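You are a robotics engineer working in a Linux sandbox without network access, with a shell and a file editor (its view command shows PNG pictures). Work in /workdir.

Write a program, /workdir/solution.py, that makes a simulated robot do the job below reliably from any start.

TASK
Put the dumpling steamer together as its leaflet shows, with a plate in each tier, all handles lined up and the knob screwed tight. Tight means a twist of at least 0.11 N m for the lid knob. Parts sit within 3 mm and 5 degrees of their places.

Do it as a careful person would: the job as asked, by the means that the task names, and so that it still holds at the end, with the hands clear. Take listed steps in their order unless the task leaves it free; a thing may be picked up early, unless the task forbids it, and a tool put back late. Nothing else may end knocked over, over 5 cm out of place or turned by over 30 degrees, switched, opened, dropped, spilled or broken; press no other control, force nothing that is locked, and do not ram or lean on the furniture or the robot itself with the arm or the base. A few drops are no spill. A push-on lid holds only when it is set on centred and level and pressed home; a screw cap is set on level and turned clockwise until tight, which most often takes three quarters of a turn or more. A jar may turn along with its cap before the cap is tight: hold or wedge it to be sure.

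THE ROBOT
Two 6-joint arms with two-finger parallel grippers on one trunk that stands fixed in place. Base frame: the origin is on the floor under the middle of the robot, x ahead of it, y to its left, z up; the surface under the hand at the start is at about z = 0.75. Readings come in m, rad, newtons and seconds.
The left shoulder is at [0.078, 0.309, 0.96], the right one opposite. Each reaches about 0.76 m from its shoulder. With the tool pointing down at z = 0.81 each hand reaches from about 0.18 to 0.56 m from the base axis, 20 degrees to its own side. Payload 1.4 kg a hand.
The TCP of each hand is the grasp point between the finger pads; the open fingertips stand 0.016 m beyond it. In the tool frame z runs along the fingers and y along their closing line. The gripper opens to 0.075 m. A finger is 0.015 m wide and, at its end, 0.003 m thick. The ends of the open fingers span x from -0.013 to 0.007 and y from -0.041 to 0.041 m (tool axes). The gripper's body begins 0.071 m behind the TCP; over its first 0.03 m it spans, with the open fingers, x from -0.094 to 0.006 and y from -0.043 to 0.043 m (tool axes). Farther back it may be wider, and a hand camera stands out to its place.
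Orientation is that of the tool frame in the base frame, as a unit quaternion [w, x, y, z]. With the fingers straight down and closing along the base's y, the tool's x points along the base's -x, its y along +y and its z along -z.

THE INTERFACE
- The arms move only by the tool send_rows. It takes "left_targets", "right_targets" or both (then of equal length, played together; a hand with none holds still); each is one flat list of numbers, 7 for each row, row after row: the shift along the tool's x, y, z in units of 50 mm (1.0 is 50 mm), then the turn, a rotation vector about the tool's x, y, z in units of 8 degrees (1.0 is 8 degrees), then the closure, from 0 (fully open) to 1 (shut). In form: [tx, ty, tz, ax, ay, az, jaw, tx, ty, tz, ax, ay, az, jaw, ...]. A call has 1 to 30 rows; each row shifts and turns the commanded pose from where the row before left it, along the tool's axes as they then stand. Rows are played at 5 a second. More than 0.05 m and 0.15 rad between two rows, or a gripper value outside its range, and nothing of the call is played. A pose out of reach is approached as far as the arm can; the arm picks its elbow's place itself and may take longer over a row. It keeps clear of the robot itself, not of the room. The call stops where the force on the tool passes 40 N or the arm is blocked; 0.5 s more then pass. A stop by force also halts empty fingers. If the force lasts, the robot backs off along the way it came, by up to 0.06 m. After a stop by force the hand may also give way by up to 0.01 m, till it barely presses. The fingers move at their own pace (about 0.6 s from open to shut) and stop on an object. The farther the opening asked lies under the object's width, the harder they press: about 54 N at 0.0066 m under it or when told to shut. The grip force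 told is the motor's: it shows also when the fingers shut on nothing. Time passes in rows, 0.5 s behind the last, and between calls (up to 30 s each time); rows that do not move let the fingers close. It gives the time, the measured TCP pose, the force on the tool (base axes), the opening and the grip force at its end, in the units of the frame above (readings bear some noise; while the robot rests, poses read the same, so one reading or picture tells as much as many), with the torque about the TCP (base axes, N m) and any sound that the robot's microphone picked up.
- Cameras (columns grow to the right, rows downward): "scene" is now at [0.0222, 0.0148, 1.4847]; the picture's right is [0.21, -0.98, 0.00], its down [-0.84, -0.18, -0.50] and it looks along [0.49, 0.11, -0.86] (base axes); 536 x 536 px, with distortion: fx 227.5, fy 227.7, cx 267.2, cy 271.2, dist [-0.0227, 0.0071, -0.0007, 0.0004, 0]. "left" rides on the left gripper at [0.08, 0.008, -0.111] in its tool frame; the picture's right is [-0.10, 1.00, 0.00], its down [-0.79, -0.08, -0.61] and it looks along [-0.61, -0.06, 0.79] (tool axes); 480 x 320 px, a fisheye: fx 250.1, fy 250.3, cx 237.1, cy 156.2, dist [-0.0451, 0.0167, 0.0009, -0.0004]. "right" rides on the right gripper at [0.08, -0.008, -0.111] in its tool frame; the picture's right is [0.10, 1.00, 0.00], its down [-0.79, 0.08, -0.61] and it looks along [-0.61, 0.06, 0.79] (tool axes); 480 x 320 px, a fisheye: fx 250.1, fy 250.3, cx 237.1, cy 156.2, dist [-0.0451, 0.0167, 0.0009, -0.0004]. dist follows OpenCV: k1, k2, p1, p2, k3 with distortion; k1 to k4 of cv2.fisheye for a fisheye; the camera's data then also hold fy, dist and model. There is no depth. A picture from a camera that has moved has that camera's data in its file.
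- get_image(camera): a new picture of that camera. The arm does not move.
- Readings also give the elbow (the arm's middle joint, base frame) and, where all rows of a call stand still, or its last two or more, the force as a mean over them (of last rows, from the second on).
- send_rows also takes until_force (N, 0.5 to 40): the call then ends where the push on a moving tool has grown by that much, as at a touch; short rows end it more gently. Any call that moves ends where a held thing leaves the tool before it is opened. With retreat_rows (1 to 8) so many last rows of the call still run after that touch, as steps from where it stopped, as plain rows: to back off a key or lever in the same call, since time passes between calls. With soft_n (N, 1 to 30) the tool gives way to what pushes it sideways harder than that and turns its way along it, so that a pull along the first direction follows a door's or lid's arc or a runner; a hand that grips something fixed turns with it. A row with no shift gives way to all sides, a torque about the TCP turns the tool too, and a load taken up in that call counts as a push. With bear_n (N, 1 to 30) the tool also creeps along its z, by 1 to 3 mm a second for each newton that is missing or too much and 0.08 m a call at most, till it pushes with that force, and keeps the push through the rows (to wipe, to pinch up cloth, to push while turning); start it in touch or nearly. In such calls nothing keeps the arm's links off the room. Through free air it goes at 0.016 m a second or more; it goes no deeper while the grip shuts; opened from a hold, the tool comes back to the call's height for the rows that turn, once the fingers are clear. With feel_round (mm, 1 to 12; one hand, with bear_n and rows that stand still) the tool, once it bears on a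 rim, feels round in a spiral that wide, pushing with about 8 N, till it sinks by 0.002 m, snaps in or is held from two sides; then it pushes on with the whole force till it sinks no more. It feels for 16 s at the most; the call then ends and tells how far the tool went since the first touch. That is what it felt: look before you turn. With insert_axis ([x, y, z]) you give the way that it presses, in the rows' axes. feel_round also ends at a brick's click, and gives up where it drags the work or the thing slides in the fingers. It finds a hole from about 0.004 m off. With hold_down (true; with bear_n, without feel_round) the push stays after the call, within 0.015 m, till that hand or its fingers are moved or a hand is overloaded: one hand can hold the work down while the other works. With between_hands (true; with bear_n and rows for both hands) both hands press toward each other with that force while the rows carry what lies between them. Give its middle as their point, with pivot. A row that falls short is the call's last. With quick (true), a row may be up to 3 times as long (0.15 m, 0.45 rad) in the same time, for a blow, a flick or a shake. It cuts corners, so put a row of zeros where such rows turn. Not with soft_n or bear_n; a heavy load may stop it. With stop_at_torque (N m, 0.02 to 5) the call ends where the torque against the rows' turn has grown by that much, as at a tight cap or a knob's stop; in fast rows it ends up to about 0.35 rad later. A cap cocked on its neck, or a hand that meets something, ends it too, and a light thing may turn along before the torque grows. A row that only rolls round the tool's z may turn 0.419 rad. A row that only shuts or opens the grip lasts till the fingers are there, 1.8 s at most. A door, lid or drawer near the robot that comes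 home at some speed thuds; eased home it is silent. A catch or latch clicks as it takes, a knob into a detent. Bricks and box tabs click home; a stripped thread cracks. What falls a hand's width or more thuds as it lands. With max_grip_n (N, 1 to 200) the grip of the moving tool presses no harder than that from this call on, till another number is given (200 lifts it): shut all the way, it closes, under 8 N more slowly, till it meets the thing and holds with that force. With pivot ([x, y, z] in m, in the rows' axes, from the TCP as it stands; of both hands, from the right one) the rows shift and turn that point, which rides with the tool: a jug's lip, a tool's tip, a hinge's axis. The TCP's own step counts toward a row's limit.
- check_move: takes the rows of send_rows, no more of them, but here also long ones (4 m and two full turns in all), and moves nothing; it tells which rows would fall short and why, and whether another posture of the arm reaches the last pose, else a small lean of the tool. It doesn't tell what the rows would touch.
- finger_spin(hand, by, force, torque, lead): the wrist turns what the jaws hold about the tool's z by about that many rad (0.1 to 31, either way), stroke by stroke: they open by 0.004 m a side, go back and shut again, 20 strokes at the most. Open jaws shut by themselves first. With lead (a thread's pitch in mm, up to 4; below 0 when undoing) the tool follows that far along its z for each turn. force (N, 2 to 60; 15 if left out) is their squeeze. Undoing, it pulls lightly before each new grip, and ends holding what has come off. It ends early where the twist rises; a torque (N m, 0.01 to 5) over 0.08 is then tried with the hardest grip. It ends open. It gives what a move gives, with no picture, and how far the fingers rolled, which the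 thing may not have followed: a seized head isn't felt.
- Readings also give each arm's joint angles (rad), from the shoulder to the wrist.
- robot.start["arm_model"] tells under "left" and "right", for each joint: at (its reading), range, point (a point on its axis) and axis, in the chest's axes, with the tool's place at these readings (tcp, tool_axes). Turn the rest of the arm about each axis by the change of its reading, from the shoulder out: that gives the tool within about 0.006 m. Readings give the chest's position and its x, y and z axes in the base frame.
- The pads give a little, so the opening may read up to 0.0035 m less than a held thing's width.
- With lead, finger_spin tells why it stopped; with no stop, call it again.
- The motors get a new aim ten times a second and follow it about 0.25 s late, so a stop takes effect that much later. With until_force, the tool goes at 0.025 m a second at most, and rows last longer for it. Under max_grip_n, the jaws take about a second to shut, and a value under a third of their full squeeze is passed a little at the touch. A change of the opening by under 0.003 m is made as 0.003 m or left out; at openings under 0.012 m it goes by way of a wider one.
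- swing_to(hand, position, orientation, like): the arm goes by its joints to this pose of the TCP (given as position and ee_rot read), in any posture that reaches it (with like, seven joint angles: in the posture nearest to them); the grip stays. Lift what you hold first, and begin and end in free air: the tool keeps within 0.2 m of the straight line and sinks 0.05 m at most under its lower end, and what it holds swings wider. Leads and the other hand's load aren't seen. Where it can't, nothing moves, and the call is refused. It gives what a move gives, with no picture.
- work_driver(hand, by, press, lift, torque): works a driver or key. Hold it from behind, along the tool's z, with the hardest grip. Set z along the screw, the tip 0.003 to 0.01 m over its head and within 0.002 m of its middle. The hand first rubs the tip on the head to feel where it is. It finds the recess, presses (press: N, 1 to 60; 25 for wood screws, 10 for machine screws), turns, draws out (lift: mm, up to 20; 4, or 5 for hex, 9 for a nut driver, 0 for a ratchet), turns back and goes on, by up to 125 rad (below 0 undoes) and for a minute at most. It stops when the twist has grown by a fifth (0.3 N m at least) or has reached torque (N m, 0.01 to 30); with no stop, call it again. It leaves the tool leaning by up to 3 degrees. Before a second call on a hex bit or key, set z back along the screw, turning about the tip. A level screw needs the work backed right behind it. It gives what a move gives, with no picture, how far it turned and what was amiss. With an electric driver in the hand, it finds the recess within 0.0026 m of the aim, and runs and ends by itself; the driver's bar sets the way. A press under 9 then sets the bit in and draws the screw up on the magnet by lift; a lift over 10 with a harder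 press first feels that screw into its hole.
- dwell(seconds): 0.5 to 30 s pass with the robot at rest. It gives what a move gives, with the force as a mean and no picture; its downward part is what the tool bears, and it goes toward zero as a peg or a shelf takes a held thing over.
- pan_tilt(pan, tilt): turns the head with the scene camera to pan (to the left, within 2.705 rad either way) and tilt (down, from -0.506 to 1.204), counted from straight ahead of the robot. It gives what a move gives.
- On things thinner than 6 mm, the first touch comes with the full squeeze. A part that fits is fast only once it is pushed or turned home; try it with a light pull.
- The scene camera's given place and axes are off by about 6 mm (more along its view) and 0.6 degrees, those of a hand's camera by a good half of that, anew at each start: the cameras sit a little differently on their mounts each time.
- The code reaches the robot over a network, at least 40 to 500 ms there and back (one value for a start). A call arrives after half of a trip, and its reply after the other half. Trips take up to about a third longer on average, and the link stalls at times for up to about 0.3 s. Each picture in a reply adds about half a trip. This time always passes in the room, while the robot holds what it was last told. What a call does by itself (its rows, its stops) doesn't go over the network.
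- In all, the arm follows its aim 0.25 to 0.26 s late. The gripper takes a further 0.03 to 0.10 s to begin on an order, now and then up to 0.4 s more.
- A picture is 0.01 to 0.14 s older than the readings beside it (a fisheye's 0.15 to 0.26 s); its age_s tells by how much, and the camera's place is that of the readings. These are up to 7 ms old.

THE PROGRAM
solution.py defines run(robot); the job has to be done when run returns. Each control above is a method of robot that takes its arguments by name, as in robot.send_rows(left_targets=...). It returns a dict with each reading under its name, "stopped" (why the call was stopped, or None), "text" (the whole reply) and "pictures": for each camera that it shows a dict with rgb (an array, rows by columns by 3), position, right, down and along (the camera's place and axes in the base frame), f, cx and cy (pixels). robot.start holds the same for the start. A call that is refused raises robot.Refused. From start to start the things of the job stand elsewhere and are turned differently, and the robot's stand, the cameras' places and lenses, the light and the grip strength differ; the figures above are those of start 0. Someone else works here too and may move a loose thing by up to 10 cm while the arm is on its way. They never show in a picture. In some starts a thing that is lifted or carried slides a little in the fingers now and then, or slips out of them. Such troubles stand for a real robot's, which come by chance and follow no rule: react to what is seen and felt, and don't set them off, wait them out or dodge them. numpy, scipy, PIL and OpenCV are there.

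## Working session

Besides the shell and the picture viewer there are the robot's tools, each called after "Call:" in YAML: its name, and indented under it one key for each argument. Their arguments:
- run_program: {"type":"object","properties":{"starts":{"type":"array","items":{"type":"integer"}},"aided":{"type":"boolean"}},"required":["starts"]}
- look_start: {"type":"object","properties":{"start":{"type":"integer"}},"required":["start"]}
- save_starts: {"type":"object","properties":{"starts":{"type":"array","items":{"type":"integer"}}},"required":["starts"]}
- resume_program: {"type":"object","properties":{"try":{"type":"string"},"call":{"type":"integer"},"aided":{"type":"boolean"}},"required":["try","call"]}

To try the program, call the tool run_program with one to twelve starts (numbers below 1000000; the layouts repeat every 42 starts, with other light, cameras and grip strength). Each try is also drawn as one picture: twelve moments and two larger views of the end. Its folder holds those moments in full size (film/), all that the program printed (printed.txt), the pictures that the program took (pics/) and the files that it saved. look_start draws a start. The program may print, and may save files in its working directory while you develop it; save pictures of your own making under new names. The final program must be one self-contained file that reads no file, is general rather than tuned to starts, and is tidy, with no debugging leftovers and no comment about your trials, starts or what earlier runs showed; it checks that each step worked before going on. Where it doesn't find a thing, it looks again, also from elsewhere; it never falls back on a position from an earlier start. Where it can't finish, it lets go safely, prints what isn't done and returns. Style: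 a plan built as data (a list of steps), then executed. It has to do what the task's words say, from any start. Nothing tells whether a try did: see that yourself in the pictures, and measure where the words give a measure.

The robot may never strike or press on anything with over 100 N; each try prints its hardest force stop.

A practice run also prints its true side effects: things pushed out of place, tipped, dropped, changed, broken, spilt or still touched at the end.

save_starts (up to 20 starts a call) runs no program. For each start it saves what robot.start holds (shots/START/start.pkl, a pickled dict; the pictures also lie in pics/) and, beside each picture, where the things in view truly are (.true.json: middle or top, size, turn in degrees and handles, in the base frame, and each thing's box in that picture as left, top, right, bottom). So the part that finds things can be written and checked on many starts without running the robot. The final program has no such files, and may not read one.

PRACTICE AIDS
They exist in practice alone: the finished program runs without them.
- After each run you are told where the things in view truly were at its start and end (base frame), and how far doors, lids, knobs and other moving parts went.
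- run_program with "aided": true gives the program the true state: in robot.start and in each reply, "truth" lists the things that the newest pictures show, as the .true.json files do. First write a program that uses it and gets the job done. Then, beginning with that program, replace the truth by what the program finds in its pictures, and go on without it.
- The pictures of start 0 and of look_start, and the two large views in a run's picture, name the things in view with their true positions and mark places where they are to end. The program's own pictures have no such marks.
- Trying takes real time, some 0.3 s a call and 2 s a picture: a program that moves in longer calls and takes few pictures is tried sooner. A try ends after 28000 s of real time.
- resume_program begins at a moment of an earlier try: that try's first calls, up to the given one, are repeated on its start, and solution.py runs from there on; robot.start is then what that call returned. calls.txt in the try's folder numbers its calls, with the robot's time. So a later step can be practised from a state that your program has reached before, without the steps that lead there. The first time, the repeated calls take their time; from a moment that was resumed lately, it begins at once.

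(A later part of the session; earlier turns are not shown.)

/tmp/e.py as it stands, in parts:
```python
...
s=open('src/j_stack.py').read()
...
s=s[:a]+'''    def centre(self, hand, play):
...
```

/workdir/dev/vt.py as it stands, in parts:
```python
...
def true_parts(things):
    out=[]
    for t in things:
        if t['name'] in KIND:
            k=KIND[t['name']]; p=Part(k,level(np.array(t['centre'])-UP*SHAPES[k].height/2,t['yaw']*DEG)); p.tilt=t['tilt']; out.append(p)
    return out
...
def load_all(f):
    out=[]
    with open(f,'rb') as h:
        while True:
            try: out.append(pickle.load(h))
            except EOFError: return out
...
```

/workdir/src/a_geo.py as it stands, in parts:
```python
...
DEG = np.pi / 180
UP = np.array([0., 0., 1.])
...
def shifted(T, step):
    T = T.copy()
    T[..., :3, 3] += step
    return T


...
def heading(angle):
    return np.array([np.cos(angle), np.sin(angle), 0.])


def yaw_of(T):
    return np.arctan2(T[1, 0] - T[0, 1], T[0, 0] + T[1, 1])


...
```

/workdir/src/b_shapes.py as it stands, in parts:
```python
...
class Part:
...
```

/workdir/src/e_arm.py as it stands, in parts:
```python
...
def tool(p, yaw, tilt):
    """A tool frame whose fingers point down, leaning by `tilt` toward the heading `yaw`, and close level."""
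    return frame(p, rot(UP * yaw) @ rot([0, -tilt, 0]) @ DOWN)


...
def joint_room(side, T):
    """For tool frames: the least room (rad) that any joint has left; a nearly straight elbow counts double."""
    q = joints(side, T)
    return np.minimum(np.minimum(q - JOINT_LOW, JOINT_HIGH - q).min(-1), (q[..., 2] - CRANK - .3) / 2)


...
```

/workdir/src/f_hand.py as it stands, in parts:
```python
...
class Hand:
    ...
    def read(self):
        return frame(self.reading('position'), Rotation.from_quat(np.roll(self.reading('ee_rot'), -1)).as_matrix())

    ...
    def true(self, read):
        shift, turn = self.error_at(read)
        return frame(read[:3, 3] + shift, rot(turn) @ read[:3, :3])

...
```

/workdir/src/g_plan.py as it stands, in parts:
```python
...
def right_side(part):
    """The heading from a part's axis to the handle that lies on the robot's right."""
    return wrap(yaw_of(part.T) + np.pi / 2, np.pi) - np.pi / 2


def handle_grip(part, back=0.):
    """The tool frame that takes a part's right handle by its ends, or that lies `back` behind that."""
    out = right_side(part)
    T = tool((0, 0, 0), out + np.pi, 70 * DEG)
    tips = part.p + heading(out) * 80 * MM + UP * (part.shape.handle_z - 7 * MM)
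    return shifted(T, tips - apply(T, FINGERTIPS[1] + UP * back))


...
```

```bash
cd /workdir; cat > /tmp/a.py <<'EOF'
exec(open('/workdir/dev/vt.py').read())
import os
for n in range(40):
    tr=json.load(open(f'/workdir/shots/{n}/pics/000_scene.true.json')); tr=tr['things'] if isinstance(tr,dict) else tr
    pot=[p for p in true_parts(tr) if p.kind=='pot'][0]
    p=Part('tier',shifted(pot.T,UP*.144)); l=Part('lid',shifted(pot.T,UP*.186)); out=right_side(p)
    T=tool(l.p + heading(out) * .17 + UP * .06, out + np.pi, 45 * DEG)
    print(n,pot.p[:2],round(yaw_of(pot.T)/DEG),'inspect',joint_room('right',T).round(2),'handle',joint_room('right',np.array([handle_grip(q,b) for b in (0,.05) for q in (p,l)])).min().round(2))
for run in sorted(os.listdir('/workdir/runs')):
    f=f'/workdir/runs/{run}/surveys.pkl'
    if not os.path.exists(f): continue
    S=load_all(f); P=[t['centre'][:2] for s in S for t in s['truth'] if 'pot' in t['name']]
    if P and np.ptp(P,axis=0).max()>.008: print(run,P[0],P[-1])
EOF
python /tmp/a.py
```

```text
0 [0.41 0.15] -91 inspect 0.46 handle 0.55
1 [0.47 0.07] -90 inspect 0.29 handle 0.37
2 [0.42 0.06] -90 inspect 0.44 handle 0.37
3 [0.47 0.17] -90 inspect 0.2 handle 0.47
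4 [0.42 0.12] -90 inspect 0.43 handle 0.46
5 [0.48 0.11] -96 inspect 0.38 handle 0.52
6 [0.52 0.1 ] -90 inspect 0.03 handle 0.38
7 [0.46 0.11] -81 inspect 0.1 handle 0.34
8 [0.4  0.12] -90 inspect 0.49 handle 0.47
9 [0.47 0.17] -90 inspect 0.2 handle 0.47
10 [0.42 0.12] -90 inspect 0.43 handle 0.46
11 [0.46 0.17] -90 inspect 0.26 handle 0.51
12 [0.36 0.1 ] -87 inspect 0.55 handle 0.43
13 [0.37 0.1 ] -92 inspect 0.61 handle 0.51
14 [0.41 0.1 ] -90 inspect 0.47 handle 0.44
15 [0.53 0.17] -88 inspect -0.32 handle 0.25
16 [0.47 0.17] -90 inspect 0.2 handle 0.47
17 [0.47 0.12] -90 inspect 0.26 handle 0.43
18 [0.42 0.15] -93 inspect 0.46 handle 0.58
19 [0.47 0.17] -90 inspect 0.2 handle 0.47
20 [0.36 0.11] -96 inspect 0.65 handle 0.61
21 [0.4 0.1] -91 inspect 0.51 handle 0.45
22 [0.53 0.07] -90 inspect -0.0 handle 0.34
23 [0.47 0.17] -90 inspect 0.2 handle 0.47
24 [0.46 0.16] -82 inspect -0.0 handle 0.37
25 [0.41 0.1 ] -92 inspect 0.51 handle 0.47
26 [0.47 0.17] -90 inspect 0.2 handle 0.47
27 [0.36 0.09] -93 inspect 0.63 handle 0.5
28 [0.42 0.12] -90 inspect 0.43 handle 0.46
29 [0.52 0.11] -93 inspect 0.12 handle 0.43
30 [0.41 0.14] -86 inspect 0.38 handle 0.45
31 [0.47 0.17] -90 inspect 0.2 handle 0.47
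32 [0.42 0.12] -90 inspect 0.43 handle 0.46
33 [0.35 0.1 ] -89 inspect 0.6 handle 0.46
34 [0.42 0.16] -89 inspect 0.38 handle 0.52
35 [0.42 0.12] -90 inspect 0.43 handle 0.46
36 [0.53 0.17] -90 inspect -0.24 handle 0.3
37 [0.4  0.11] -89 inspect 0.49 handle 0.44
38 [0.47 0.17] -88 inspect 0.14 handle 0.44
39 [0.37 0.16] -88 inspect 0.5 handle 0.54
```

```bash
cd /workdir && ls && wc -l src/*.py && cat src/k_handles.py src/m_run.py
```

```text
build.sh
dev
pics
runs
shots
solution.py
src
start0
  118 src/a_geo.py
  124 src/b_shapes.py
  327 src/c_vision.py
  147 src/d_scene.py
  162 src/e_arm.py
  175 src/f_hand.py
  133 src/g_plan.py
  220 src/h_job.py
  127 src/i_carry.py
   87 src/j_stack.py
   70 src/k_handles.py
  192 src/l_knob.py
  108 src/m_run.py
 1990 total
    # ------------------------------------------------------------ lining up the handles

    def read_stack(self, hand, reach=5 * DEG):
        """Looks at the stack from its side and finds how each of its parts is shifted and turned."""
        view = self.look(hand, self.stack, reach=reach)
        for part in self.handled:
            part.T = best_turn(view, part, [other for other in self.handled if other is not part])
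        groups = [([part], spread_of(1.5, .3, .2, 5) if k else spread_of(0, 0, 0, 3)) for k, part in enumerate(self.handled)]
        refine([view], groups, (2, 1.5, 1, 1, 1))
        hand.trust(view)
        for part in self.handled:
            part.T = level(part.p, yaw_of(part.T))
        return view

    def inspect(self):
        hand, top = self.hands['right'], self.handled[-1]
        self.park(self.hands['left'])
        hand.set_jaws(OPEN)
        out = right_side(self.stack[0])
        self.travel(hand, tool(top.p + heading(out) * .17 + UP * .06, out + np.pi, 45 * DEG))
        self.read_stack(hand, 9 * DEG)

    def twist_of(self, part, other):
        return wrap(yaw_of(part.T) - yaw_of(other.T), np.pi)

    def hold(self, part):
        """Takes a part's handle in the right hand. With the top tier's handle it also takes the lid's."""
        hand = self.hands['right']
        self.travel(hand, handle_grip(part, .05))
        self.read_stack(hand)
        hand.reach(handle_grip(part, .028), 2 * MM)
        hand.move([handle_grip(part, .012), handle_grip(part)], **SLOW, until_force=20)
        for _ in range(3):
            self.read_stack(hand, 0)
            if miss(hand.T, handle_grip(part)) < 1.3 * MM:
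                break
            hand.reach(handle_grip(part), 1 * MM)
        hand.set_jaws(0, 20)
        if abs(hand.width - 35 * MM) > 4 * MM:
            raise Trouble(f'the right hand has missed the handle of the {part.kind}')
        return hand

    def unhold(self):
        hand = self.hands['right']
        hand.set_jaws(OPEN)
        hand.move([hand.T @ frame(UP * -.05)], step=.01)

    def askew(self, limit):
        """Looks at the stack. Returns (part, other) for handles that are turned against others by over the limit."""
        self.inspect()
        pot, *_, below, top = self.stack[:1] + self.handled
        pairs = [(top, below, 5 * DEG)] * (top.kind == 'lid') + [(part, pot, limit) for part in self.handled[1:]]
        return [(part, other) for part, other, limit in pairs if abs(self.twist_of(part, other)) > limit]

    def line_up(self):
        for _ in range(6):
            wrong = self.askew(2 * DEG)
            if not wrong:
                return
            part, other = wrong[0]
            twist = self.twist_of(part, other)
            hand = self.hold(part)
            goal = turned(hand.T, UP * -twist, part.p)
            hand.move([goal], step=2 * MM, turn=1.5 * DEG, until_force=30)
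            hand.reach(goal, 1 * MM, 1)
            for riding in self.handled[self.handled.index(part):]:
                riding.T = turned(riding.T, UP * -twist, riding.p)
            self.unhold()
        raise Trouble('the handles do not line up')

    # ------------------------------------------------------------ the steps before and after

    def prepare(self):
        """Sets up the cameras: those on the hands by the fingers, that in the head by what the hands see from near."""
        self.robot.pan_tilt(**HEAD)
        for hand in self.hands.values():
            hand.set_jaws(OPEN)
            self.park(hand)
            hand.calibrate()
        self.loose = []
        pots = self.find('pot')
        parts = [part for part in self.loose if part.kind != 'knob']
        seen = {}
        for side, part in (('right', min(parts, key=lambda part: part.p[1])), ('left', max(parts, key=lambda part: part.p[1])),
                           ('left', pots[0])):
            hand, near = self.hands[side], Part(part.kind, level([*part.p[:2], TABLE], yaw_of(part.T)) if part in pots else part.T)
            self.travel(hand, lookout(side, apply(part.T, UP * (part.shape.height + .07))))
            view = hand.view()
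            flat = part.kind == 'pot'
            if locate(view, [near], spread_of(20, 0 if flat else 3, 0 if flat else 3, 8), (), 11 * DEG, () if flat else LEANS) > SURE[part.kind]:
                hand.trust(view)
                seen[part] = near.T
        if pots[0] not in seen:
            raise Trouble('the pot is not found from near')
        given = self.scene.T @ inverse(self.head_bias)
        self.scene.sigma = spread_of(8, 8, 1.5, 1.5)
        groups = [([part], spread_of(3, 0 if part in pots else 3, 0 if part in pots else 3, 3) if part in seen else spread_of(40, 3, 2.5, 8))
                  for part in parts]
        refine([self.scene], groups, (2, 2, 1.5, 1.5, 1, 1, 1), (), [given] + [seen.get(part, level([*part.p[:2], TABLE + BOARD / 2], yaw_of(part.T))) for part in parts])
        self.head_bias = inverse(given) @ self.scene.T
        self.stack, self.loose = pots, [part for part in parts if part not in pots]

    def put_away(self, hand):
        """Sets a hand's load down on the nearest free spot that it can reach."""
        part = hand.load
        hand.move([shifted(hand.T, UP * .03)], step=.008)
        turn = rotvec(part.T[:3, :3]) * (tilt_of(part.T) > 20 * DEG)
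        costs, goals = zip(*[(cost, resting(part.kind, spot[:3, 3], yaw, turn))
                             for cost, spot in self.free_places(part, self.stack) for yaw in np.arange(0, 360, 30) * DEG])
        frames = place_frames(part.kind, np.array(goals), hand.grip, False)
        costs = costs + strain(hand.side, frames).max(-1)
        for k in np.argsort(costs)[:np.isfinite(costs).sum()]:
            if has_room(hand.side, part.kind, goals[k], frames[k], self.others(part), 10 * MM):
                return self.set_down(hand, goals[k])
        raise Trouble(f'there is no room to set the {part.kind} down')

    def recover(self):
        """Frees the hands after something went wrong; a part that is still held is set down."""
        for hand in self.hands.values():
            if hand.bumped:
                hand.retrace()
            if hand.load:
                self.put_away(hand)
            elif span(hand.T, PARK[hand.side]) > .08:
                hand.set_jaws(hand.opening or min(hand.width + .02, OPEN))
                hand.move([hand.T @ frame(UP * -.04)], step=.01)

    def withdraw(self):
        self.recover()
        for hand in self.hands.values():
            self.park(hand)


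def lookout(side, p):
    """An easy tool frame at a point, for a look at what lies below."""
    frames = np.array([tool(p, yaw, tilt) for yaw in np.arange(-90, 91, 10) * DEG for tilt in np.arange(10, 46, 5) * DEG])
    return frames[np.argmin(strain(side, frames) - joint_room(side, frames) + frames[:, 2, 2])]


PLAN = [('set up the cameras and find the pot', Job.prepare),
        ('knob within reach', Job.lay_out_knob),
        ('first tier on the pot', Job.add, 'tier'),
        ('line up its handles', Job.line_up),
        ('plate in the first tier', Job.add, 'plate'),
        ('second tier', Job.add, 'tier'),
        ('line up its handles', Job.line_up),
        ('plate in the second tier', Job.add, 'plate'),
        ('third tier', Job.add, 'tier'),
        ('line up its handles', Job.line_up),
        ('plate in the third tier', Job.add, 'plate'),
        ('lid', Job.add, 'lid'),
        ('line up its handles', Job.line_up),
        ('knob on the stud', Job.mount_knob),
        ('screw the knob tight', Job.screw_knob),
        ('straighten the stack', Job.straighten),
        ('hands clear', Job.withdraw)]


def attempt(job, name, step, *arguments):
    """Carries out one step of the plan, trying again after trouble. Returns whether it is done."""
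    for job.failures in range(5):
        try:
            if job.failures:
                job.recover()
            step(job, *arguments)
            return True
        except (Trouble, job.robot.Refused) as trouble:
            print(f'{name}: {trouble}')
    return False


def run(robot):
    job = Job(robot)
    for done, step in enumerate(PLAN):
        if not attempt(job, *step):
            print('Not done:', '; '.join(name for name, *_ in PLAN[done:]))
            attempt(job, 'hands clear', Job.withdraw)
            return
```

```bash
cd /workdir && cat src/a_geo.py src/b_shapes.py src/e_arm.py src/f_hand.py
```

```text
import itertools
from collections import Counter
from dataclasses import dataclass, field
from functools import cached_property, lru_cache

import cv2
import numpy as np
from scipy.spatial.transform import Rotation

MM = 1e-3
DEG = np.pi / 180
UP = np.array([0., 0., 1.])


# ---------------------------------------------------------------- geometry

def rot(vector):
    return Rotation.from_rotvec(vector).as_matrix()


def rotvec(R):
    return Rotation.from_matrix(R).as_rotvec()


def frame(p=(0, 0, 0), R=np.eye(3)):
    T = np.eye(4)
    T[:3, :3], T[:3, 3] = R, p
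    return T


def level(p, yaw=0.):
    return frame(p, rot(UP * yaw))


def inverse(T):
    return frame(-T[:3, :3].T @ T[:3, 3], T[:3, :3].T)


def apply(T, points):
    """Points carried by a frame, or by each of several frames."""
    return np.asarray(points) @ np.swapaxes(T[..., :3, :3], -1, -2) + (T[:3, 3] if T.ndim == 2 else T[..., None, :3, 3])


def shifted(T, step):
    T = T.copy()
    T[..., :3, 3] += step
    return T


def turned(T, vector, centre):
    R = rot(vector)
    return frame(centre + R @ (T[:3, 3] - centre), R @ T[:3, :3])


def between(A, B, shares):
    """Frames on the straight way from A to B."""
    shares = np.asarray(shares, float)[:, None]
    T = np.tile(A, (len(shares), 1, 1))
    T[:, :3, :3] = rot(shares * rotvec(B[:3, :3] @ A[:3, :3].T)) @ A[:3, :3]
    return shifted(T, shares * (B - A)[:3, 3])


def gap(A, B):
    """The distance and the angle between two frames."""
    return np.linalg.norm((B - A)[:3, 3]), np.arccos(np.clip(((A[:3, :3] * B[:3, :3]).sum() - 1) / 2, -1, 1))


def miss(A, B):
    """The distance between two frames, with their difference in height counting half."""
    return np.linalg.norm((B - A)[:3, 3] * [1, 1, .5])


def span(A, B):
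    """One measure of how far two frames lie apart."""
    return np.dot(gap(A, B), (1, .1))


def unit(v):
    return v / (np.linalg.norm(v, axis=-1, keepdims=True) + 1e-12)


def heading(angle):
    return np.array([np.cos(angle), np.sin(angle), 0.])


def yaw_of(T):
    return np.arctan2(T[1, 0] - T[0, 1], T[0, 0] + T[1, 1])


def tilt_of(T):
    return np.arccos(np.clip(T[2, 2], -1, 1))


def wrap(angle, period=2 * np.pi):
    return (angle + period / 2) % period - period / 2


def apart(A, B):
    """Level distance between two frames."""
    return np.linalg.norm(A[:2, 3] - B[:2, 3])


def ring(r, z, n=72):
    a = np.arange(n) * 2 * np.pi / n
    return np.stack([r * np.cos(a), r * np.sin(a), np.full(n, z)], -1)


def lathe(profile, n=32):
    """Points of a turned body; the profile is (radius, height) in mm."""
    return np.vstack([ring(r, z, n) for r, z in profile]) * MM


def rounded_box(centre, half, radius):
    """Points of a box with rounded edges, given in mm."""
    corners = np.array(list(itertools.product((-1, 1), repeat=3)))
    bulge = unit(np.array(list(itertools.product((0, .5, 1), repeat=3)))[1:])
    points = corners[:, None] * (np.array(half) - radius + radius * bulge)
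    return (points.reshape(-1, 3) + centre) * MM


# ---------------------------------------------------------------- the parts

@dataclass
class Shape:
    """A part about the middle of its underside: z is its axis, x runs through its handles."""
    radius: float
    height: float
    solid: list                                  # rings that it fills: inner and outer radius, from, to
    rings: list = field(default_factory=list)    # visible circles: radius, height, half thickness, weight
    walls: list = field(default_factory=list)    # tubes: radius, from, to
    discs: list = field(default_factory=list)    # flat rings: inner radius, outer radius, height
    blacks: list = field(default_factory=list)   # convex black bodies, as points
    steels: list = field(default_factory=list)   # convex bright bodies that only hide others
    lines: list = field(default_factory=list)    # borders of black faces, as chains of points
    handle_z: float = 0.

    @cached_property
    def surface(self):
        points = [lathe([(outer, low), (outer, high)], 24 if outer > 20 else 8) for _, outer, low, high in self.solid]
        if self.handle_z:
            points += [rounded_box((side * 86, 0, self.handle_z / MM), (8, 18, 5), 0)[::26] for side in (1, -1)]
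        return np.vstack(points)

    @cached_property
    def pieces(self):
        """Convex bodies that together cover the part."""
        bodies = self.blacks + self.steels
        for inner, outer, low, high in self.solid:
            corners = lathe(itertools.product((inner, outer), (low, high)), 24).reshape(4, 24, 3)
            bodies += [corners[:, [k - 1, k]].reshape(-1, 3) for k in range(24)] if inner else [corners[2:].reshape(-1, 3)]
        return bodies

    def distance(self, points):
        """How far points in the part's frame lie outside it; below zero they lie within."""
        x, y, z = np.moveaxis(points / MM, -1, 0)
        r = np.hypot(x, y)
        boxes = [(np.maximum(inner - r, r - outer) if inner else r - outer, np.maximum(low - z, z - high))
                 for inner, outer, low, high in self.solid]
        if self.handle_z:
            boxes.append((np.abs(np.abs(x) - 83) - 11, np.abs(y) - 18, np.abs(z - self.handle_z / MM) - 5))
        return np.min([np.linalg.norm(np.maximum(box, 0), axis=0) + np.minimum(np.max(box, 0), 0) for box in boxes], 0) * MM


def handles(z):
    return dict(handle_z=z * MM,
                blacks=[rounded_box((side * 85.9, 0, z), (8.1, 17.7, 5), 3.4) for side in (1, -1)],
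                steels=[rounded_box((side * 75.5, 0, z), (4.5, 12, 2.5), .3) for side in (1, -1)])


SHAPES = {
    'pot': Shape(72 * MM, 70 * MM, [(69, 72, 0, 70), (0, 72, 0, 3)],
                 rings=[(71, 69.6, .85, 1), (72, 1.8, 0, .4)],
                 walls=[(71, 0, 67)], discs=[(0, 70, 2)], **handles(55.1)),
    'tier': Shape(72 * MM, 52 * MM, [(69, 72, 10, 52), (61, 68, 0, 13)],
                  rings=[(71, 51.7, .85, 1), (61.8, 12.9, 0, .6), (69.2, 13.8, 0, .4), (71.8, 9.4, 0, .4), (61.8, 0, 0, .5)],
                  walls=[(71, 11, 49), (65, 1, 11)], discs=[(63, 71, 12)], **handles(39.4)),
    'lid': Shape(72 * MM, 44 * MM, [(0, 72, 10, 17), (0, 68, 0, 10), (0, 62, 0, 23), (0, 48, 0, 28), (0, 30, 0, 32), (0, 3, 0, 44)],
                 rings=[(72, 11.9, 0, 1)],
                 walls=[(66.5, 1, 10)], discs=[(0, 71, 11), (0, 60, 18), (0, 45, 24), (0, 25, 29)], **handles(15.1)),
    'plate': Shape(67 * MM, 25 * MM, [(0, 67, 0, 3), (0, 8, 0, 25)],
                   rings=[(67, 2.6, 0, 1), (62.2, 2, 0, .5)], discs=[(0, 66, 1)],
                   blacks=[lathe([(8.1, 20.6), (8.1, 25.1)]), lathe([(6.8, 4), (6.8, 20.6)])]),
    'knob': Shape(16 * MM, 24 * MM, [(0, 16, 15, 24), (0, 11, 0, 15)],
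                  blacks=[lathe([(15.7, 15.6), (15.7, 22.4), (8, 24)]), lathe([(10.9, 0), (10.9, 15.6)])]),
}

# The border of an open finger as its hand's camera sees it, in the tool's frame.
FINGER_BORDER = np.array([(-41, 38.2, -31), (-29.8, 38.3, -13.3), (-15.6, 37.3, 1.9), (-3.6, 37.4, 15.6),
                          (4.9, 37.9, 16.7), (6, 40.2, 16.9), (5.9, 45.2, -9.8), (6.2, 50, -22.8), (5.6, 60.9, -47)]) * MM
SHAPES['fingers'] = Shape(0, 0, [], lines=[FINGER_BORDER, FINGER_BORDER[::-1] * [1, -1, 1]])

# Sections of a finger from its tip back: z, x from, x to, thickness (mm).
FINGER = [(16.5, -4, 6, 3), (2, -16, 6, 5.5), (-10, -27, 6, 8), (-23, -36, 6, 12.5), (-47, -52, 6, 24), (-71, -62, 6, 26)]
BODY = rounded_box((-44, 0, -86), (50, 45, 15), 0)
RACK = rounded_box((0, 0, -70), (6, 45, 10), 0)
WRIST = np.array([-44, 0, -166]) * MM
OPEN = 75 * MM


def finger_pieces(opening):
    for side in (1, -1):
        for piece in (FINGER[:3], FINGER[2:5], FINGER[4:]):
            yield np.array([(x, side * (opening / 2 / MM + y), z)
                            for z, x0, x1, thick in piece for x in (x0, x1) for y in (0, thick)]) * MM


@dataclass(eq=False)
class Part:
    kind: str
    T: np.ndarray

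    @property
    def shape(self):
        return SHAPES[self.kind]

    @property
    def p(self):
        return self.T[:3, 3]

    @property
    def middle(self):
        return apply(self.T, UP * .75 * self.shape.height)

    @property
    def bottom(self):
        return apply(self.T, self.shape.surface)[:, 2].min()

    def if_at(self, T, planner, *arguments):
        """What a planner would find for this part if it lay at T."""
        before, self.T = self.T, T
        found = planner(self, *arguments)
        self.T = before
        return found


ON_SIDE, ON_RIM, ON_HEAD = 71 * DEG, 97 * DEG, np.pi    # how far the knob's axis leans when it does not stand upright


def resting(kind, p, yaw, turn):
    """The frame of a part that is tipped by `turn`, then swung by `yaw`, and rests at p."""
    part = Part(kind, level(p, yaw) @ frame(R=rot(turn)))
    return shifted(part.T, p - np.array([*part.middle[:2], part.bottom]))


# ---------------------------------------------------------------- reach and room of an arm

SIGN = {'left': 1, 'right': -1}
JOINT_LOW = np.array([-2.58, -1.535, .035, -1.535, .035, -2.059])
JOINT_HIGH = np.array([3.02, 2.059, 3.054, 1.535, 3.106, 2.059])
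SHOULDER = np.array([.06, .3, .96])
UPPER_ARM, FOREARM, CRANK = .264, np.hypot(.245, .06), np.arctan2(.06, .245)
ARM_RADIUS = .045
DOWN = np.diag([-1., 1., -1.])
TRUNK = np.array([.165, .44, .865])    # the arms keep out of what lies behind, within and below this corner


class Room:
    """What limits the arms sideways: a wall on the table's right, and low things beyond its left edge."""
    wall = -.44    # until it is measured
    table_width, beyond_height = 1.2, .08

    @classmethod
    def distance(cls, points):
        y, z = points[..., 1] - cls.wall, points[..., 2] - TABLE
        return np.minimum(y, np.maximum(cls.table_width - y, z - cls.beyond_height))


def tool(p, yaw, tilt):
    """A tool frame whose fingers point down, leaning by `tilt` toward the heading `yaw`, and close level."""
    return frame(p, rot(UP * yaw) @ rot([0, -tilt, 0]) @ DOWN)


def joints(side, T):
    """The six joint angles for tool frames; out of reach, the elbow's angle falls below its range."""
    sign, R = SIGN[side], T[..., :3, :3]
    wrist = T[..., :3, 3] + R @ WRIST - SHOULDER * [1, sign, 1]
    swing = np.arctan2(wrist[..., 1], wrist[..., 0])
    out = np.stack([np.cos(swing), np.sin(swing), 0 * swing], -1)
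    axes = np.stack([out, np.cross(UP, out), 0 * out + UP], -2) @ R @ DOWN
    pitch = np.arctan2(axes[..., 0, 2], axes[..., 2, 2])
    ahead = np.hypot(wrist[..., 0], wrist[..., 1]) - .02 + .074 * np.sin(pitch)
    above = wrist[..., 2] + .074 * np.cos(pitch)
    stretch = (ahead ** 2 + above ** 2 - UPPER_ARM ** 2 - FOREARM ** 2) / (2 * UPPER_ARM * FOREARM)
    bend = np.arccos(np.clip(stretch, -1, 1))
    shoulder = np.arctan2(ahead, above) - np.arctan2(FOREARM * np.sin(bend), UPPER_ARM + FOREARM * np.cos(bend))
    elbow = bend + CRANK + 2 * np.minimum(1 - stretch, 0)
    return np.stack([-sign * swing, shoulder, elbow, pitch - shoulder - elbow + np.pi,
                     np.pi / 2 - sign * np.arcsin(np.clip(axes[..., 1, 2], -1, 1)),
                     sign * np.arctan2(axes[..., 1, 0], axes[..., 1, 1])], -1)


def tool_at(side, q):
    """The tool frame for six joint angles."""
    sign = SIGN[side]
    T = level(SHOULDER * [1, sign, 1], -sign * q[0])
    for offset, turn in (((.02, 0, 0), (0, q[1], 0)), (UP * UPPER_ARM, (0, q[2] - CRANK, 0)),
                         (UP * FOREARM, (0, q[3] + CRANK - np.pi, 0)), (UP * -.074, (sign * (q[4] - np.pi / 2), 0, 0))):
        T = T @ frame(offset, rot(turn))
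    return T @ frame(R=rot(UP * sign * q[5]) @ DOWN) @ frame(-WRIST)


def joint_room(side, T):
    """For tool frames: the least room (rad) that any joint has left; a nearly straight elbow counts double."""
    q = joints(side, T)
    return np.minimum(np.minimum(q - JOINT_LOW, JOINT_HIGH - q).min(-1), (q[..., 2] - CRANK - .3) / 2)


def along_arm(side, T, upper, fore):
    """For tool frames: the points that lie these shares along the upper arm and along the forearm."""
    swing, shoulder, elbow = np.moveaxis(joints(side, T)[..., None, :3], -1, 0)
    ahead = .02 + upper * UPPER_ARM * np.sin(shoulder) + fore * FOREARM * np.sin(shoulder + elbow - CRANK)
    above = upper * UPPER_ARM * np.cos(shoulder) + fore * FOREARM * np.cos(shoulder + elbow - CRANK)
    return (np.stack([ahead * np.cos(swing), -ahead * np.sin(swing), above], -1) + SHOULDER) * [1, SIGN[side], 1]


def forearm(side, T):
    """For tool frames: the middles of balls that cover the forearm and the motor that stands out ahead of the wrist."""
    points, wrist = along_arm(side, T, 1, np.linspace(0, 1, 5)), apply(T, WRIST[None])
    link = points[..., -1:, :] - wrist
    across = np.cross(UP, (points[..., -1:, :] - SHOULDER * [1, SIGN[side], 1]))
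    ahead = unit(np.cross(across, link))
    return np.concatenate([points, wrist + .065 * ahead, wrist + .045 * ahead + .6 * link], -2)


def from_body(side, frames, points):
    """How far points, a set for each tool frame, stay from the robot's trunk, column, shoulder and upper arm."""
    box = np.moveaxis(points * [1, SIGN[side], 1] - TRUNK, -1, 0)
    shoulder, elbow = np.split(along_arm(side, frames, np.array([0, 1]), 0), 2, 1)
    share = np.clip(((points - shoulder) * (elbow - shoulder)).sum(-1, keepdims=True) / UPPER_ARM ** 2, 0, 1)
    return np.min([np.linalg.norm(np.maximum(box, 0), axis=0) + np.minimum(box.max(0), 0),
                   np.linalg.norm(points[..., :2], axis=-1) - .02,
                   np.linalg.norm(points - SHOULDER * [1, SIGN[side], 1] + UP * .02, axis=-1) - .07,
                   np.linalg.norm(points - shoulder - share * (elbow - shoulder), axis=-1) - ARM_RADIUS], 0)


@lru_cache
def hand_balls(opening_mm):
    """The hand as balls in the tool's frame: x, y, z, radius."""
    sections = np.array(FINGER)[::-1]
    balls = [(x, 0 + y, -86, 20) for x in (-78, -44, -10) for y in (-28, 28)]
    balls += [(-44, 0, -125, 38), (-44, 0, -166, 42), (80, 0, -111, 24), (92, 0, -127, 20), (40, 0, -115, 14)]
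    for z in (16.5, 12, 7, 2, -4, -10, -17, -24, -35, -47, -59, -71):
        x0, x1, thick = (np.interp(z, sections[:, 0], sections[:, i]) for i in (1, 2, 3))
        balls += [(x, side * (opening_mm / 2 + y), z, 0)
                  for side in (1, -1) for x in np.linspace(x0, x1, 3) for y in (0, thick)]
    return np.array(balls) * MM


def clearance(side, frames, opening, parts, load=None, floor=TABLE + BOARD, balls=None):
    """For each tool frame: how far hand, forearm and load stay from the parts, the room, the robot and given balls."""
    own = hand_balls(round(opening / MM))
    if load is not None:
        own = np.vstack([own, np.c_[load, np.zeros(len(load))]])
    points = np.concatenate([apply(frames, own[:, :3]), forearm(side, frames)], 1)
    radii = np.r_[own[:, 3], [ARM_RADIUS] * (points.shape[1] - len(own))]
    room = np.minimum(points[..., 2] - floor, Room.distance(points)) - radii
    room[:, :len(own)] = np.minimum(room[:, :len(own)], from_body(side, frames, points[:, :len(own)]) - own[:, 3])
    bulky = radii + .025 * (radii > .03)    # wrist and forearm give the parts a wider berth
    for part in parts:
        near = np.linalg.norm(points - part.p - UP * .03, axis=-1) - bulky < .14
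        if near.any():
            distance = part.shape.distance(apply(inverse(part.T), points[near])) - np.broadcast_to(bulky, near.shape)[near]
            room[near] = np.minimum(room[near], distance)
    if balls is not None:
        room = np.minimum(room, (np.linalg.norm(points[:, :, None] - balls[:, :3], axis=-1) - balls[:, 3]).min(-1) - radii)
    return room.min(1)


def sweep(way, step=.012, turn=5 * DEG):
    """Frames close together along a way of frames."""
    out = [way[0][None]]
    for A, B in zip(way, way[1:]):
        n = int(np.max(np.divide(gap(A, B), (step, turn)))) + 1
        out.append(between(A, B, np.arange(1, n + 1) / n))
    return np.concatenate(out)


def route(side, start, goal, room_at, wanted=.02):
    """The shortest of many tried ways from start to goal that is in reach and keeps clear, or None."""
    ends = np.array([start, goal])
    reach, (room_start, room_goal) = min(.04, joint_room(side, ends).min() - .02), room_at(ends)
    random = np.random.default_rng(0)
    tries = [(np.array([0, 0, up]), np.array([0, 0, up + rise]), 0, 1)
             for rise in [(start - goal)[2, 3]] for up in max(0, -rise) + np.arange(0, .16, .02)]
    for size in np.linspace(.02, .2, 250):
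        a, b = random.normal(0, size / 2, (2, 3)) + UP * size / 2
        tries.append((a, b, *np.sort(random.choice([0, 0, .3, .7, 1, 1], 2))))
    ways = []
    for a, b, *shares in tries:
        vias = between(start, goal, shares)
        vias[:, :3, 3] = start[:3, 3] + a, goal[:3, 3] + b
        way = np.array([start, *vias, goal])
        ways.append((np.linalg.norm(np.diff(way[:, :3, 3], axis=0), axis=1).sum() + vias[:, 2, 3].max(), way))
    for way in [ends] + [way for _, way in sorted(ways, key=lambda way: way[0])]:
        if joint_room(side, way).min() < reach:
            continue
        frames = sweep(way)
        if joint_room(side, frames).min() < reach:
            continue
        from_start, from_goal = (np.linalg.norm(frames[:, :3, 3] - T[:3, 3], axis=1) for T in ends)
        least = np.minimum(wanted, np.minimum(room_start + from_start / 4, room_goal + from_goal / 4) - 2 * MM)
        if all((room_at(frames[k::4]) >= least[k::4]).all() for k in range(min(4, len(frames)))):
            return list(way[1:])
    return None


# ---------------------------------------------------------------- a hand and its camera

MOUNT = {'right': frame([.0804, -.0079, -.1106], rot([-.53357, -.48381, 1.41545]))}
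MOUNT['left'] = np.diag([1., -1, 1, 1]) @ MOUNT['right'] @ np.diag([-1., 1, 1, 1])
FOUND = {'pot': .25, 'tier': .25, 'plate': .25, 'lid': .25, 'knob': .25}
SURE = {'pot': .4, 'tier': .45, 'plate': .45, 'lid': .45, 'knob': .45}
FRICTION = np.array([2.5, 6, 4.5, 4, 3.5, 3]) * 1e-3    # how far each joint stays behind its order (rad)
SLOW = dict(step=4 * MM, turn=1.5 * DEG)


class Trouble(Exception):
    """Something did not work out; the step may be tried again."""


class Hand:
    """An arm with its gripper and camera. Its true tool frame T is the reading, corrected by the nearest looks."""

    def __init__(self, robot, side, readings):
        self.robot, self.side, self.readings = robot, side, readings
        self.mount, self.errors = MOUNT[side], []
        self.aim, self.lag, self.opening = self.read, np.zeros(6), OPEN
        self.load = self.grip = None
        self.trail, self.bumped = [self.read], False

    def reading(self, name):
        return self.readings[f'{self.side}_{name}']

    @property
    def read(self):
        return frame(self.reading('position'), Rotation.from_quat(np.roll(self.reading('ee_rot'), -1)).as_matrix())

    @property
    def T(self):
        return self.true(self.read)

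    @property
    def width(self):
        return self.reading('gripper_width')

    @property
    def balls(self):
        own = hand_balls(round(self.width / MM))
        arm = np.vstack([forearm(self.side, self.T), along_arm(self.side, self.T, np.linspace(0, 1, 5), 0)])
        return np.vstack([np.c_[apply(self.T, own[:, :3]), own[:, 3]], np.c_[arm, [ARM_RADIUS] * len(arm)]])

    def swing(self, read):
        return rot(UP * -SIGN[self.side] * joints(self.side, read)[0])

    def error_at(self, read):
        """The shift and the turn from a reading to the true tool frame."""
        if not self.errors:
            return np.zeros((2, 3))
        weights = [(span(read, T) + 1e-4) ** -4 for T, _ in self.errors]
        return np.average([error for _, error in self.errors], 0, weights) @ self.swing(read).T

    def true(self, read):
        shift, turn = self.error_at(read)
        return frame(read[:3, 3] + shift, rot(turn) @ read[:3, :3])

    def as_read(self, T):
        read = T
        for _ in range(3):
            shift, turn = self.error_at(read)
            read = frame(T[:3, 3] - shift, rot(-turn) @ T[:3, :3])
        return read

    def carry_load(self):
        if self.load:
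            self.load.T = self.T @ inverse(self.grip)

    def play(self, steps, **options):
        """Sends steps (frames, each relative to the one before) as rows."""
        rows = [[*D[:3, 3] / .05, *rotvec(D[:3, :3]) / (8 * DEG), 1 - self.opening / OPEN] for D in steps]
        for k in range(0, len(rows), 30):
            self.readings.update(self.robot.send_rows(**{self.side + '_targets': np.ravel(rows[k:k + 30]).tolist()}, **options))
            if self.load and self.width < WIDTH[self.load.kind] / 3:
                self.load = None
            self.carry_load()
            if 'leant on' in self.readings['text'] and not self.bumped:
                self.bumped = True
                raise Trouble(f'the {self.side} arm touches something')
            if self.readings['stopped']:
                self.aim, self.lag = self.read, np.zeros(6)
                raise Trouble(f'the {self.side} hand {self.readings["stopped"]}')

    def move(self, way, step=.035, turn=6 * DEG, onward=False, **options):
        """Takes the tool through these frames. With `onward` it goes on from its last aim, as it must when in touch."""
        frames = sweep([self.aim if onward else self.read, *map(self.as_read, way)], step, turn)
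        angles, orders = joints(self.side, frames), []
        for T, q, change in zip(frames, angles, np.diff(angles, axis=0, prepend=angles[:1])):
            self.lag = np.clip(self.lag + 4 * change, -FRICTION, FRICTION)
            orders.append(T @ inverse(tool_at(self.side, q)) @ tool_at(self.side, q + self.lag))
        self.trail, self.aim = frames, frames[-1]
        self.play([inverse(A) @ B for A, B in zip(orders, orders[1:])] + [np.eye(4)], **options)

    def reach(self, goal, within, tries=4):
        """Brings the tool to a frame nearby, in free air, making up for what the soft joints leave out."""
        for _ in range(tries):
            distance, angle = gap(self.T, goal)
            if miss(self.T, goal) < within and angle < 1.5 * DEG:
                break
            short = .3 * (self.T - goal)[:3, 3] * (distance < 5 * MM)
            self.move([shifted(goal, short)], step=.012, turn=4 * DEG)

    def creep(self, p):
        """Shifts the tool sideways to a point, against whatever it drags along."""
        for _ in range(4):
            lack = (p - self.T[:3, 3]) * [1, 1, 0]
            if np.linalg.norm(lack) > .6 * MM:
                self.move([shifted(self.true(self.aim), lack)], step=3 * MM, onward=True)

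    def retrace(self):
        """Goes back the way it came, after the arm has touched something."""
        reached = np.argmin([span(self.read, T) for T in self.trail])
        self.move([self.true(T) for T in self.trail[reached::-1]])
        self.bumped = False

    def set_jaws(self, opening, force=200):
        self.opening = opening
        self.play([np.eye(4)], max_grip_n=force)

    def take(self, part, force):
        self.set_jaws(0, force)
        if self.width < WIDTH[part.kind] / 3:
            raise Trouble(f'the {self.side} hand has missed the {part.kind}')
        self.load, self.grip = part, inverse(part.T) @ self.T

    def let_go(self, opening):
        self.load = self.grip = None
        self.set_jaws(opening)

    def picture(self):
        return View(self.robot.get_image(camera=self.side)['pictures'][self.side])

    def calibrate(self):
        """Finds how the camera sits on the hand, from the open fingers in its picture."""
        view, fingers = self.picture(), [Part('fingers', np.eye(4))]
        view.T, view.sigma = self.mount, spread_of(4, 4, .4, .4)
        refine([view], [(fingers, FIXED)], (10, 8, 6, 4, 3, 2, 1.5, 1, 1))
        self.mount = view.T
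        return quality(support(view, fingers)[0]) > .3

    def view(self):
        """A new picture with the hand and its load left out. It also finds how the load now sits in the fingers."""
        view = self.picture()
        view.T = self.T @ self.mount
        view.blank_all(self.T, (*finger_pieces(self.width), BODY, RACK), 2)
        if self.load:
            self.find_load(view)
            view.blank_all(self.load.T, self.load.shape.pieces, 2)
        view.pivot, view.sigma = inverse(self.mount)[:3, 3], spread_of(7, 5, 2, 2)
        return view

    def find_load(self, view):
        camera = view.T
        view.sigma = spread_of(.1, .1, 1, 1)
        for reach, leans in ((0, ()), (7 * DEG, ring(10 * DEG, 0, 6))):
            self.carry_load()
            score = locate(view, [self.load], spread_of(2, 2, 3, 3), (), reach, leans)
            grip, view.T = inverse(self.load.T) @ view.T @ inverse(self.mount), camera
            if score > SURE[self.load.kind]:
                break
        if score < FOUND[self.load.kind]:
            raise Trouble(f'the {self.load.kind} is not in the {self.side} hand')
        self.grip = grip
        self.carry_load()

    def trust(self, view):
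        """Takes a fitted view's camera as the truth about where the hand is."""
        read, true = self.read, view.T @ inverse(self.mount)
        error = np.array([(true - read)[:3, 3], rotvec(true[:3, :3] @ read[:3, :3].T)]) @ self.swing(read)
        self.errors = [known for known in self.errors if span(known[0], read) > .08] + [(read, error)]
        self.carry_load()
```

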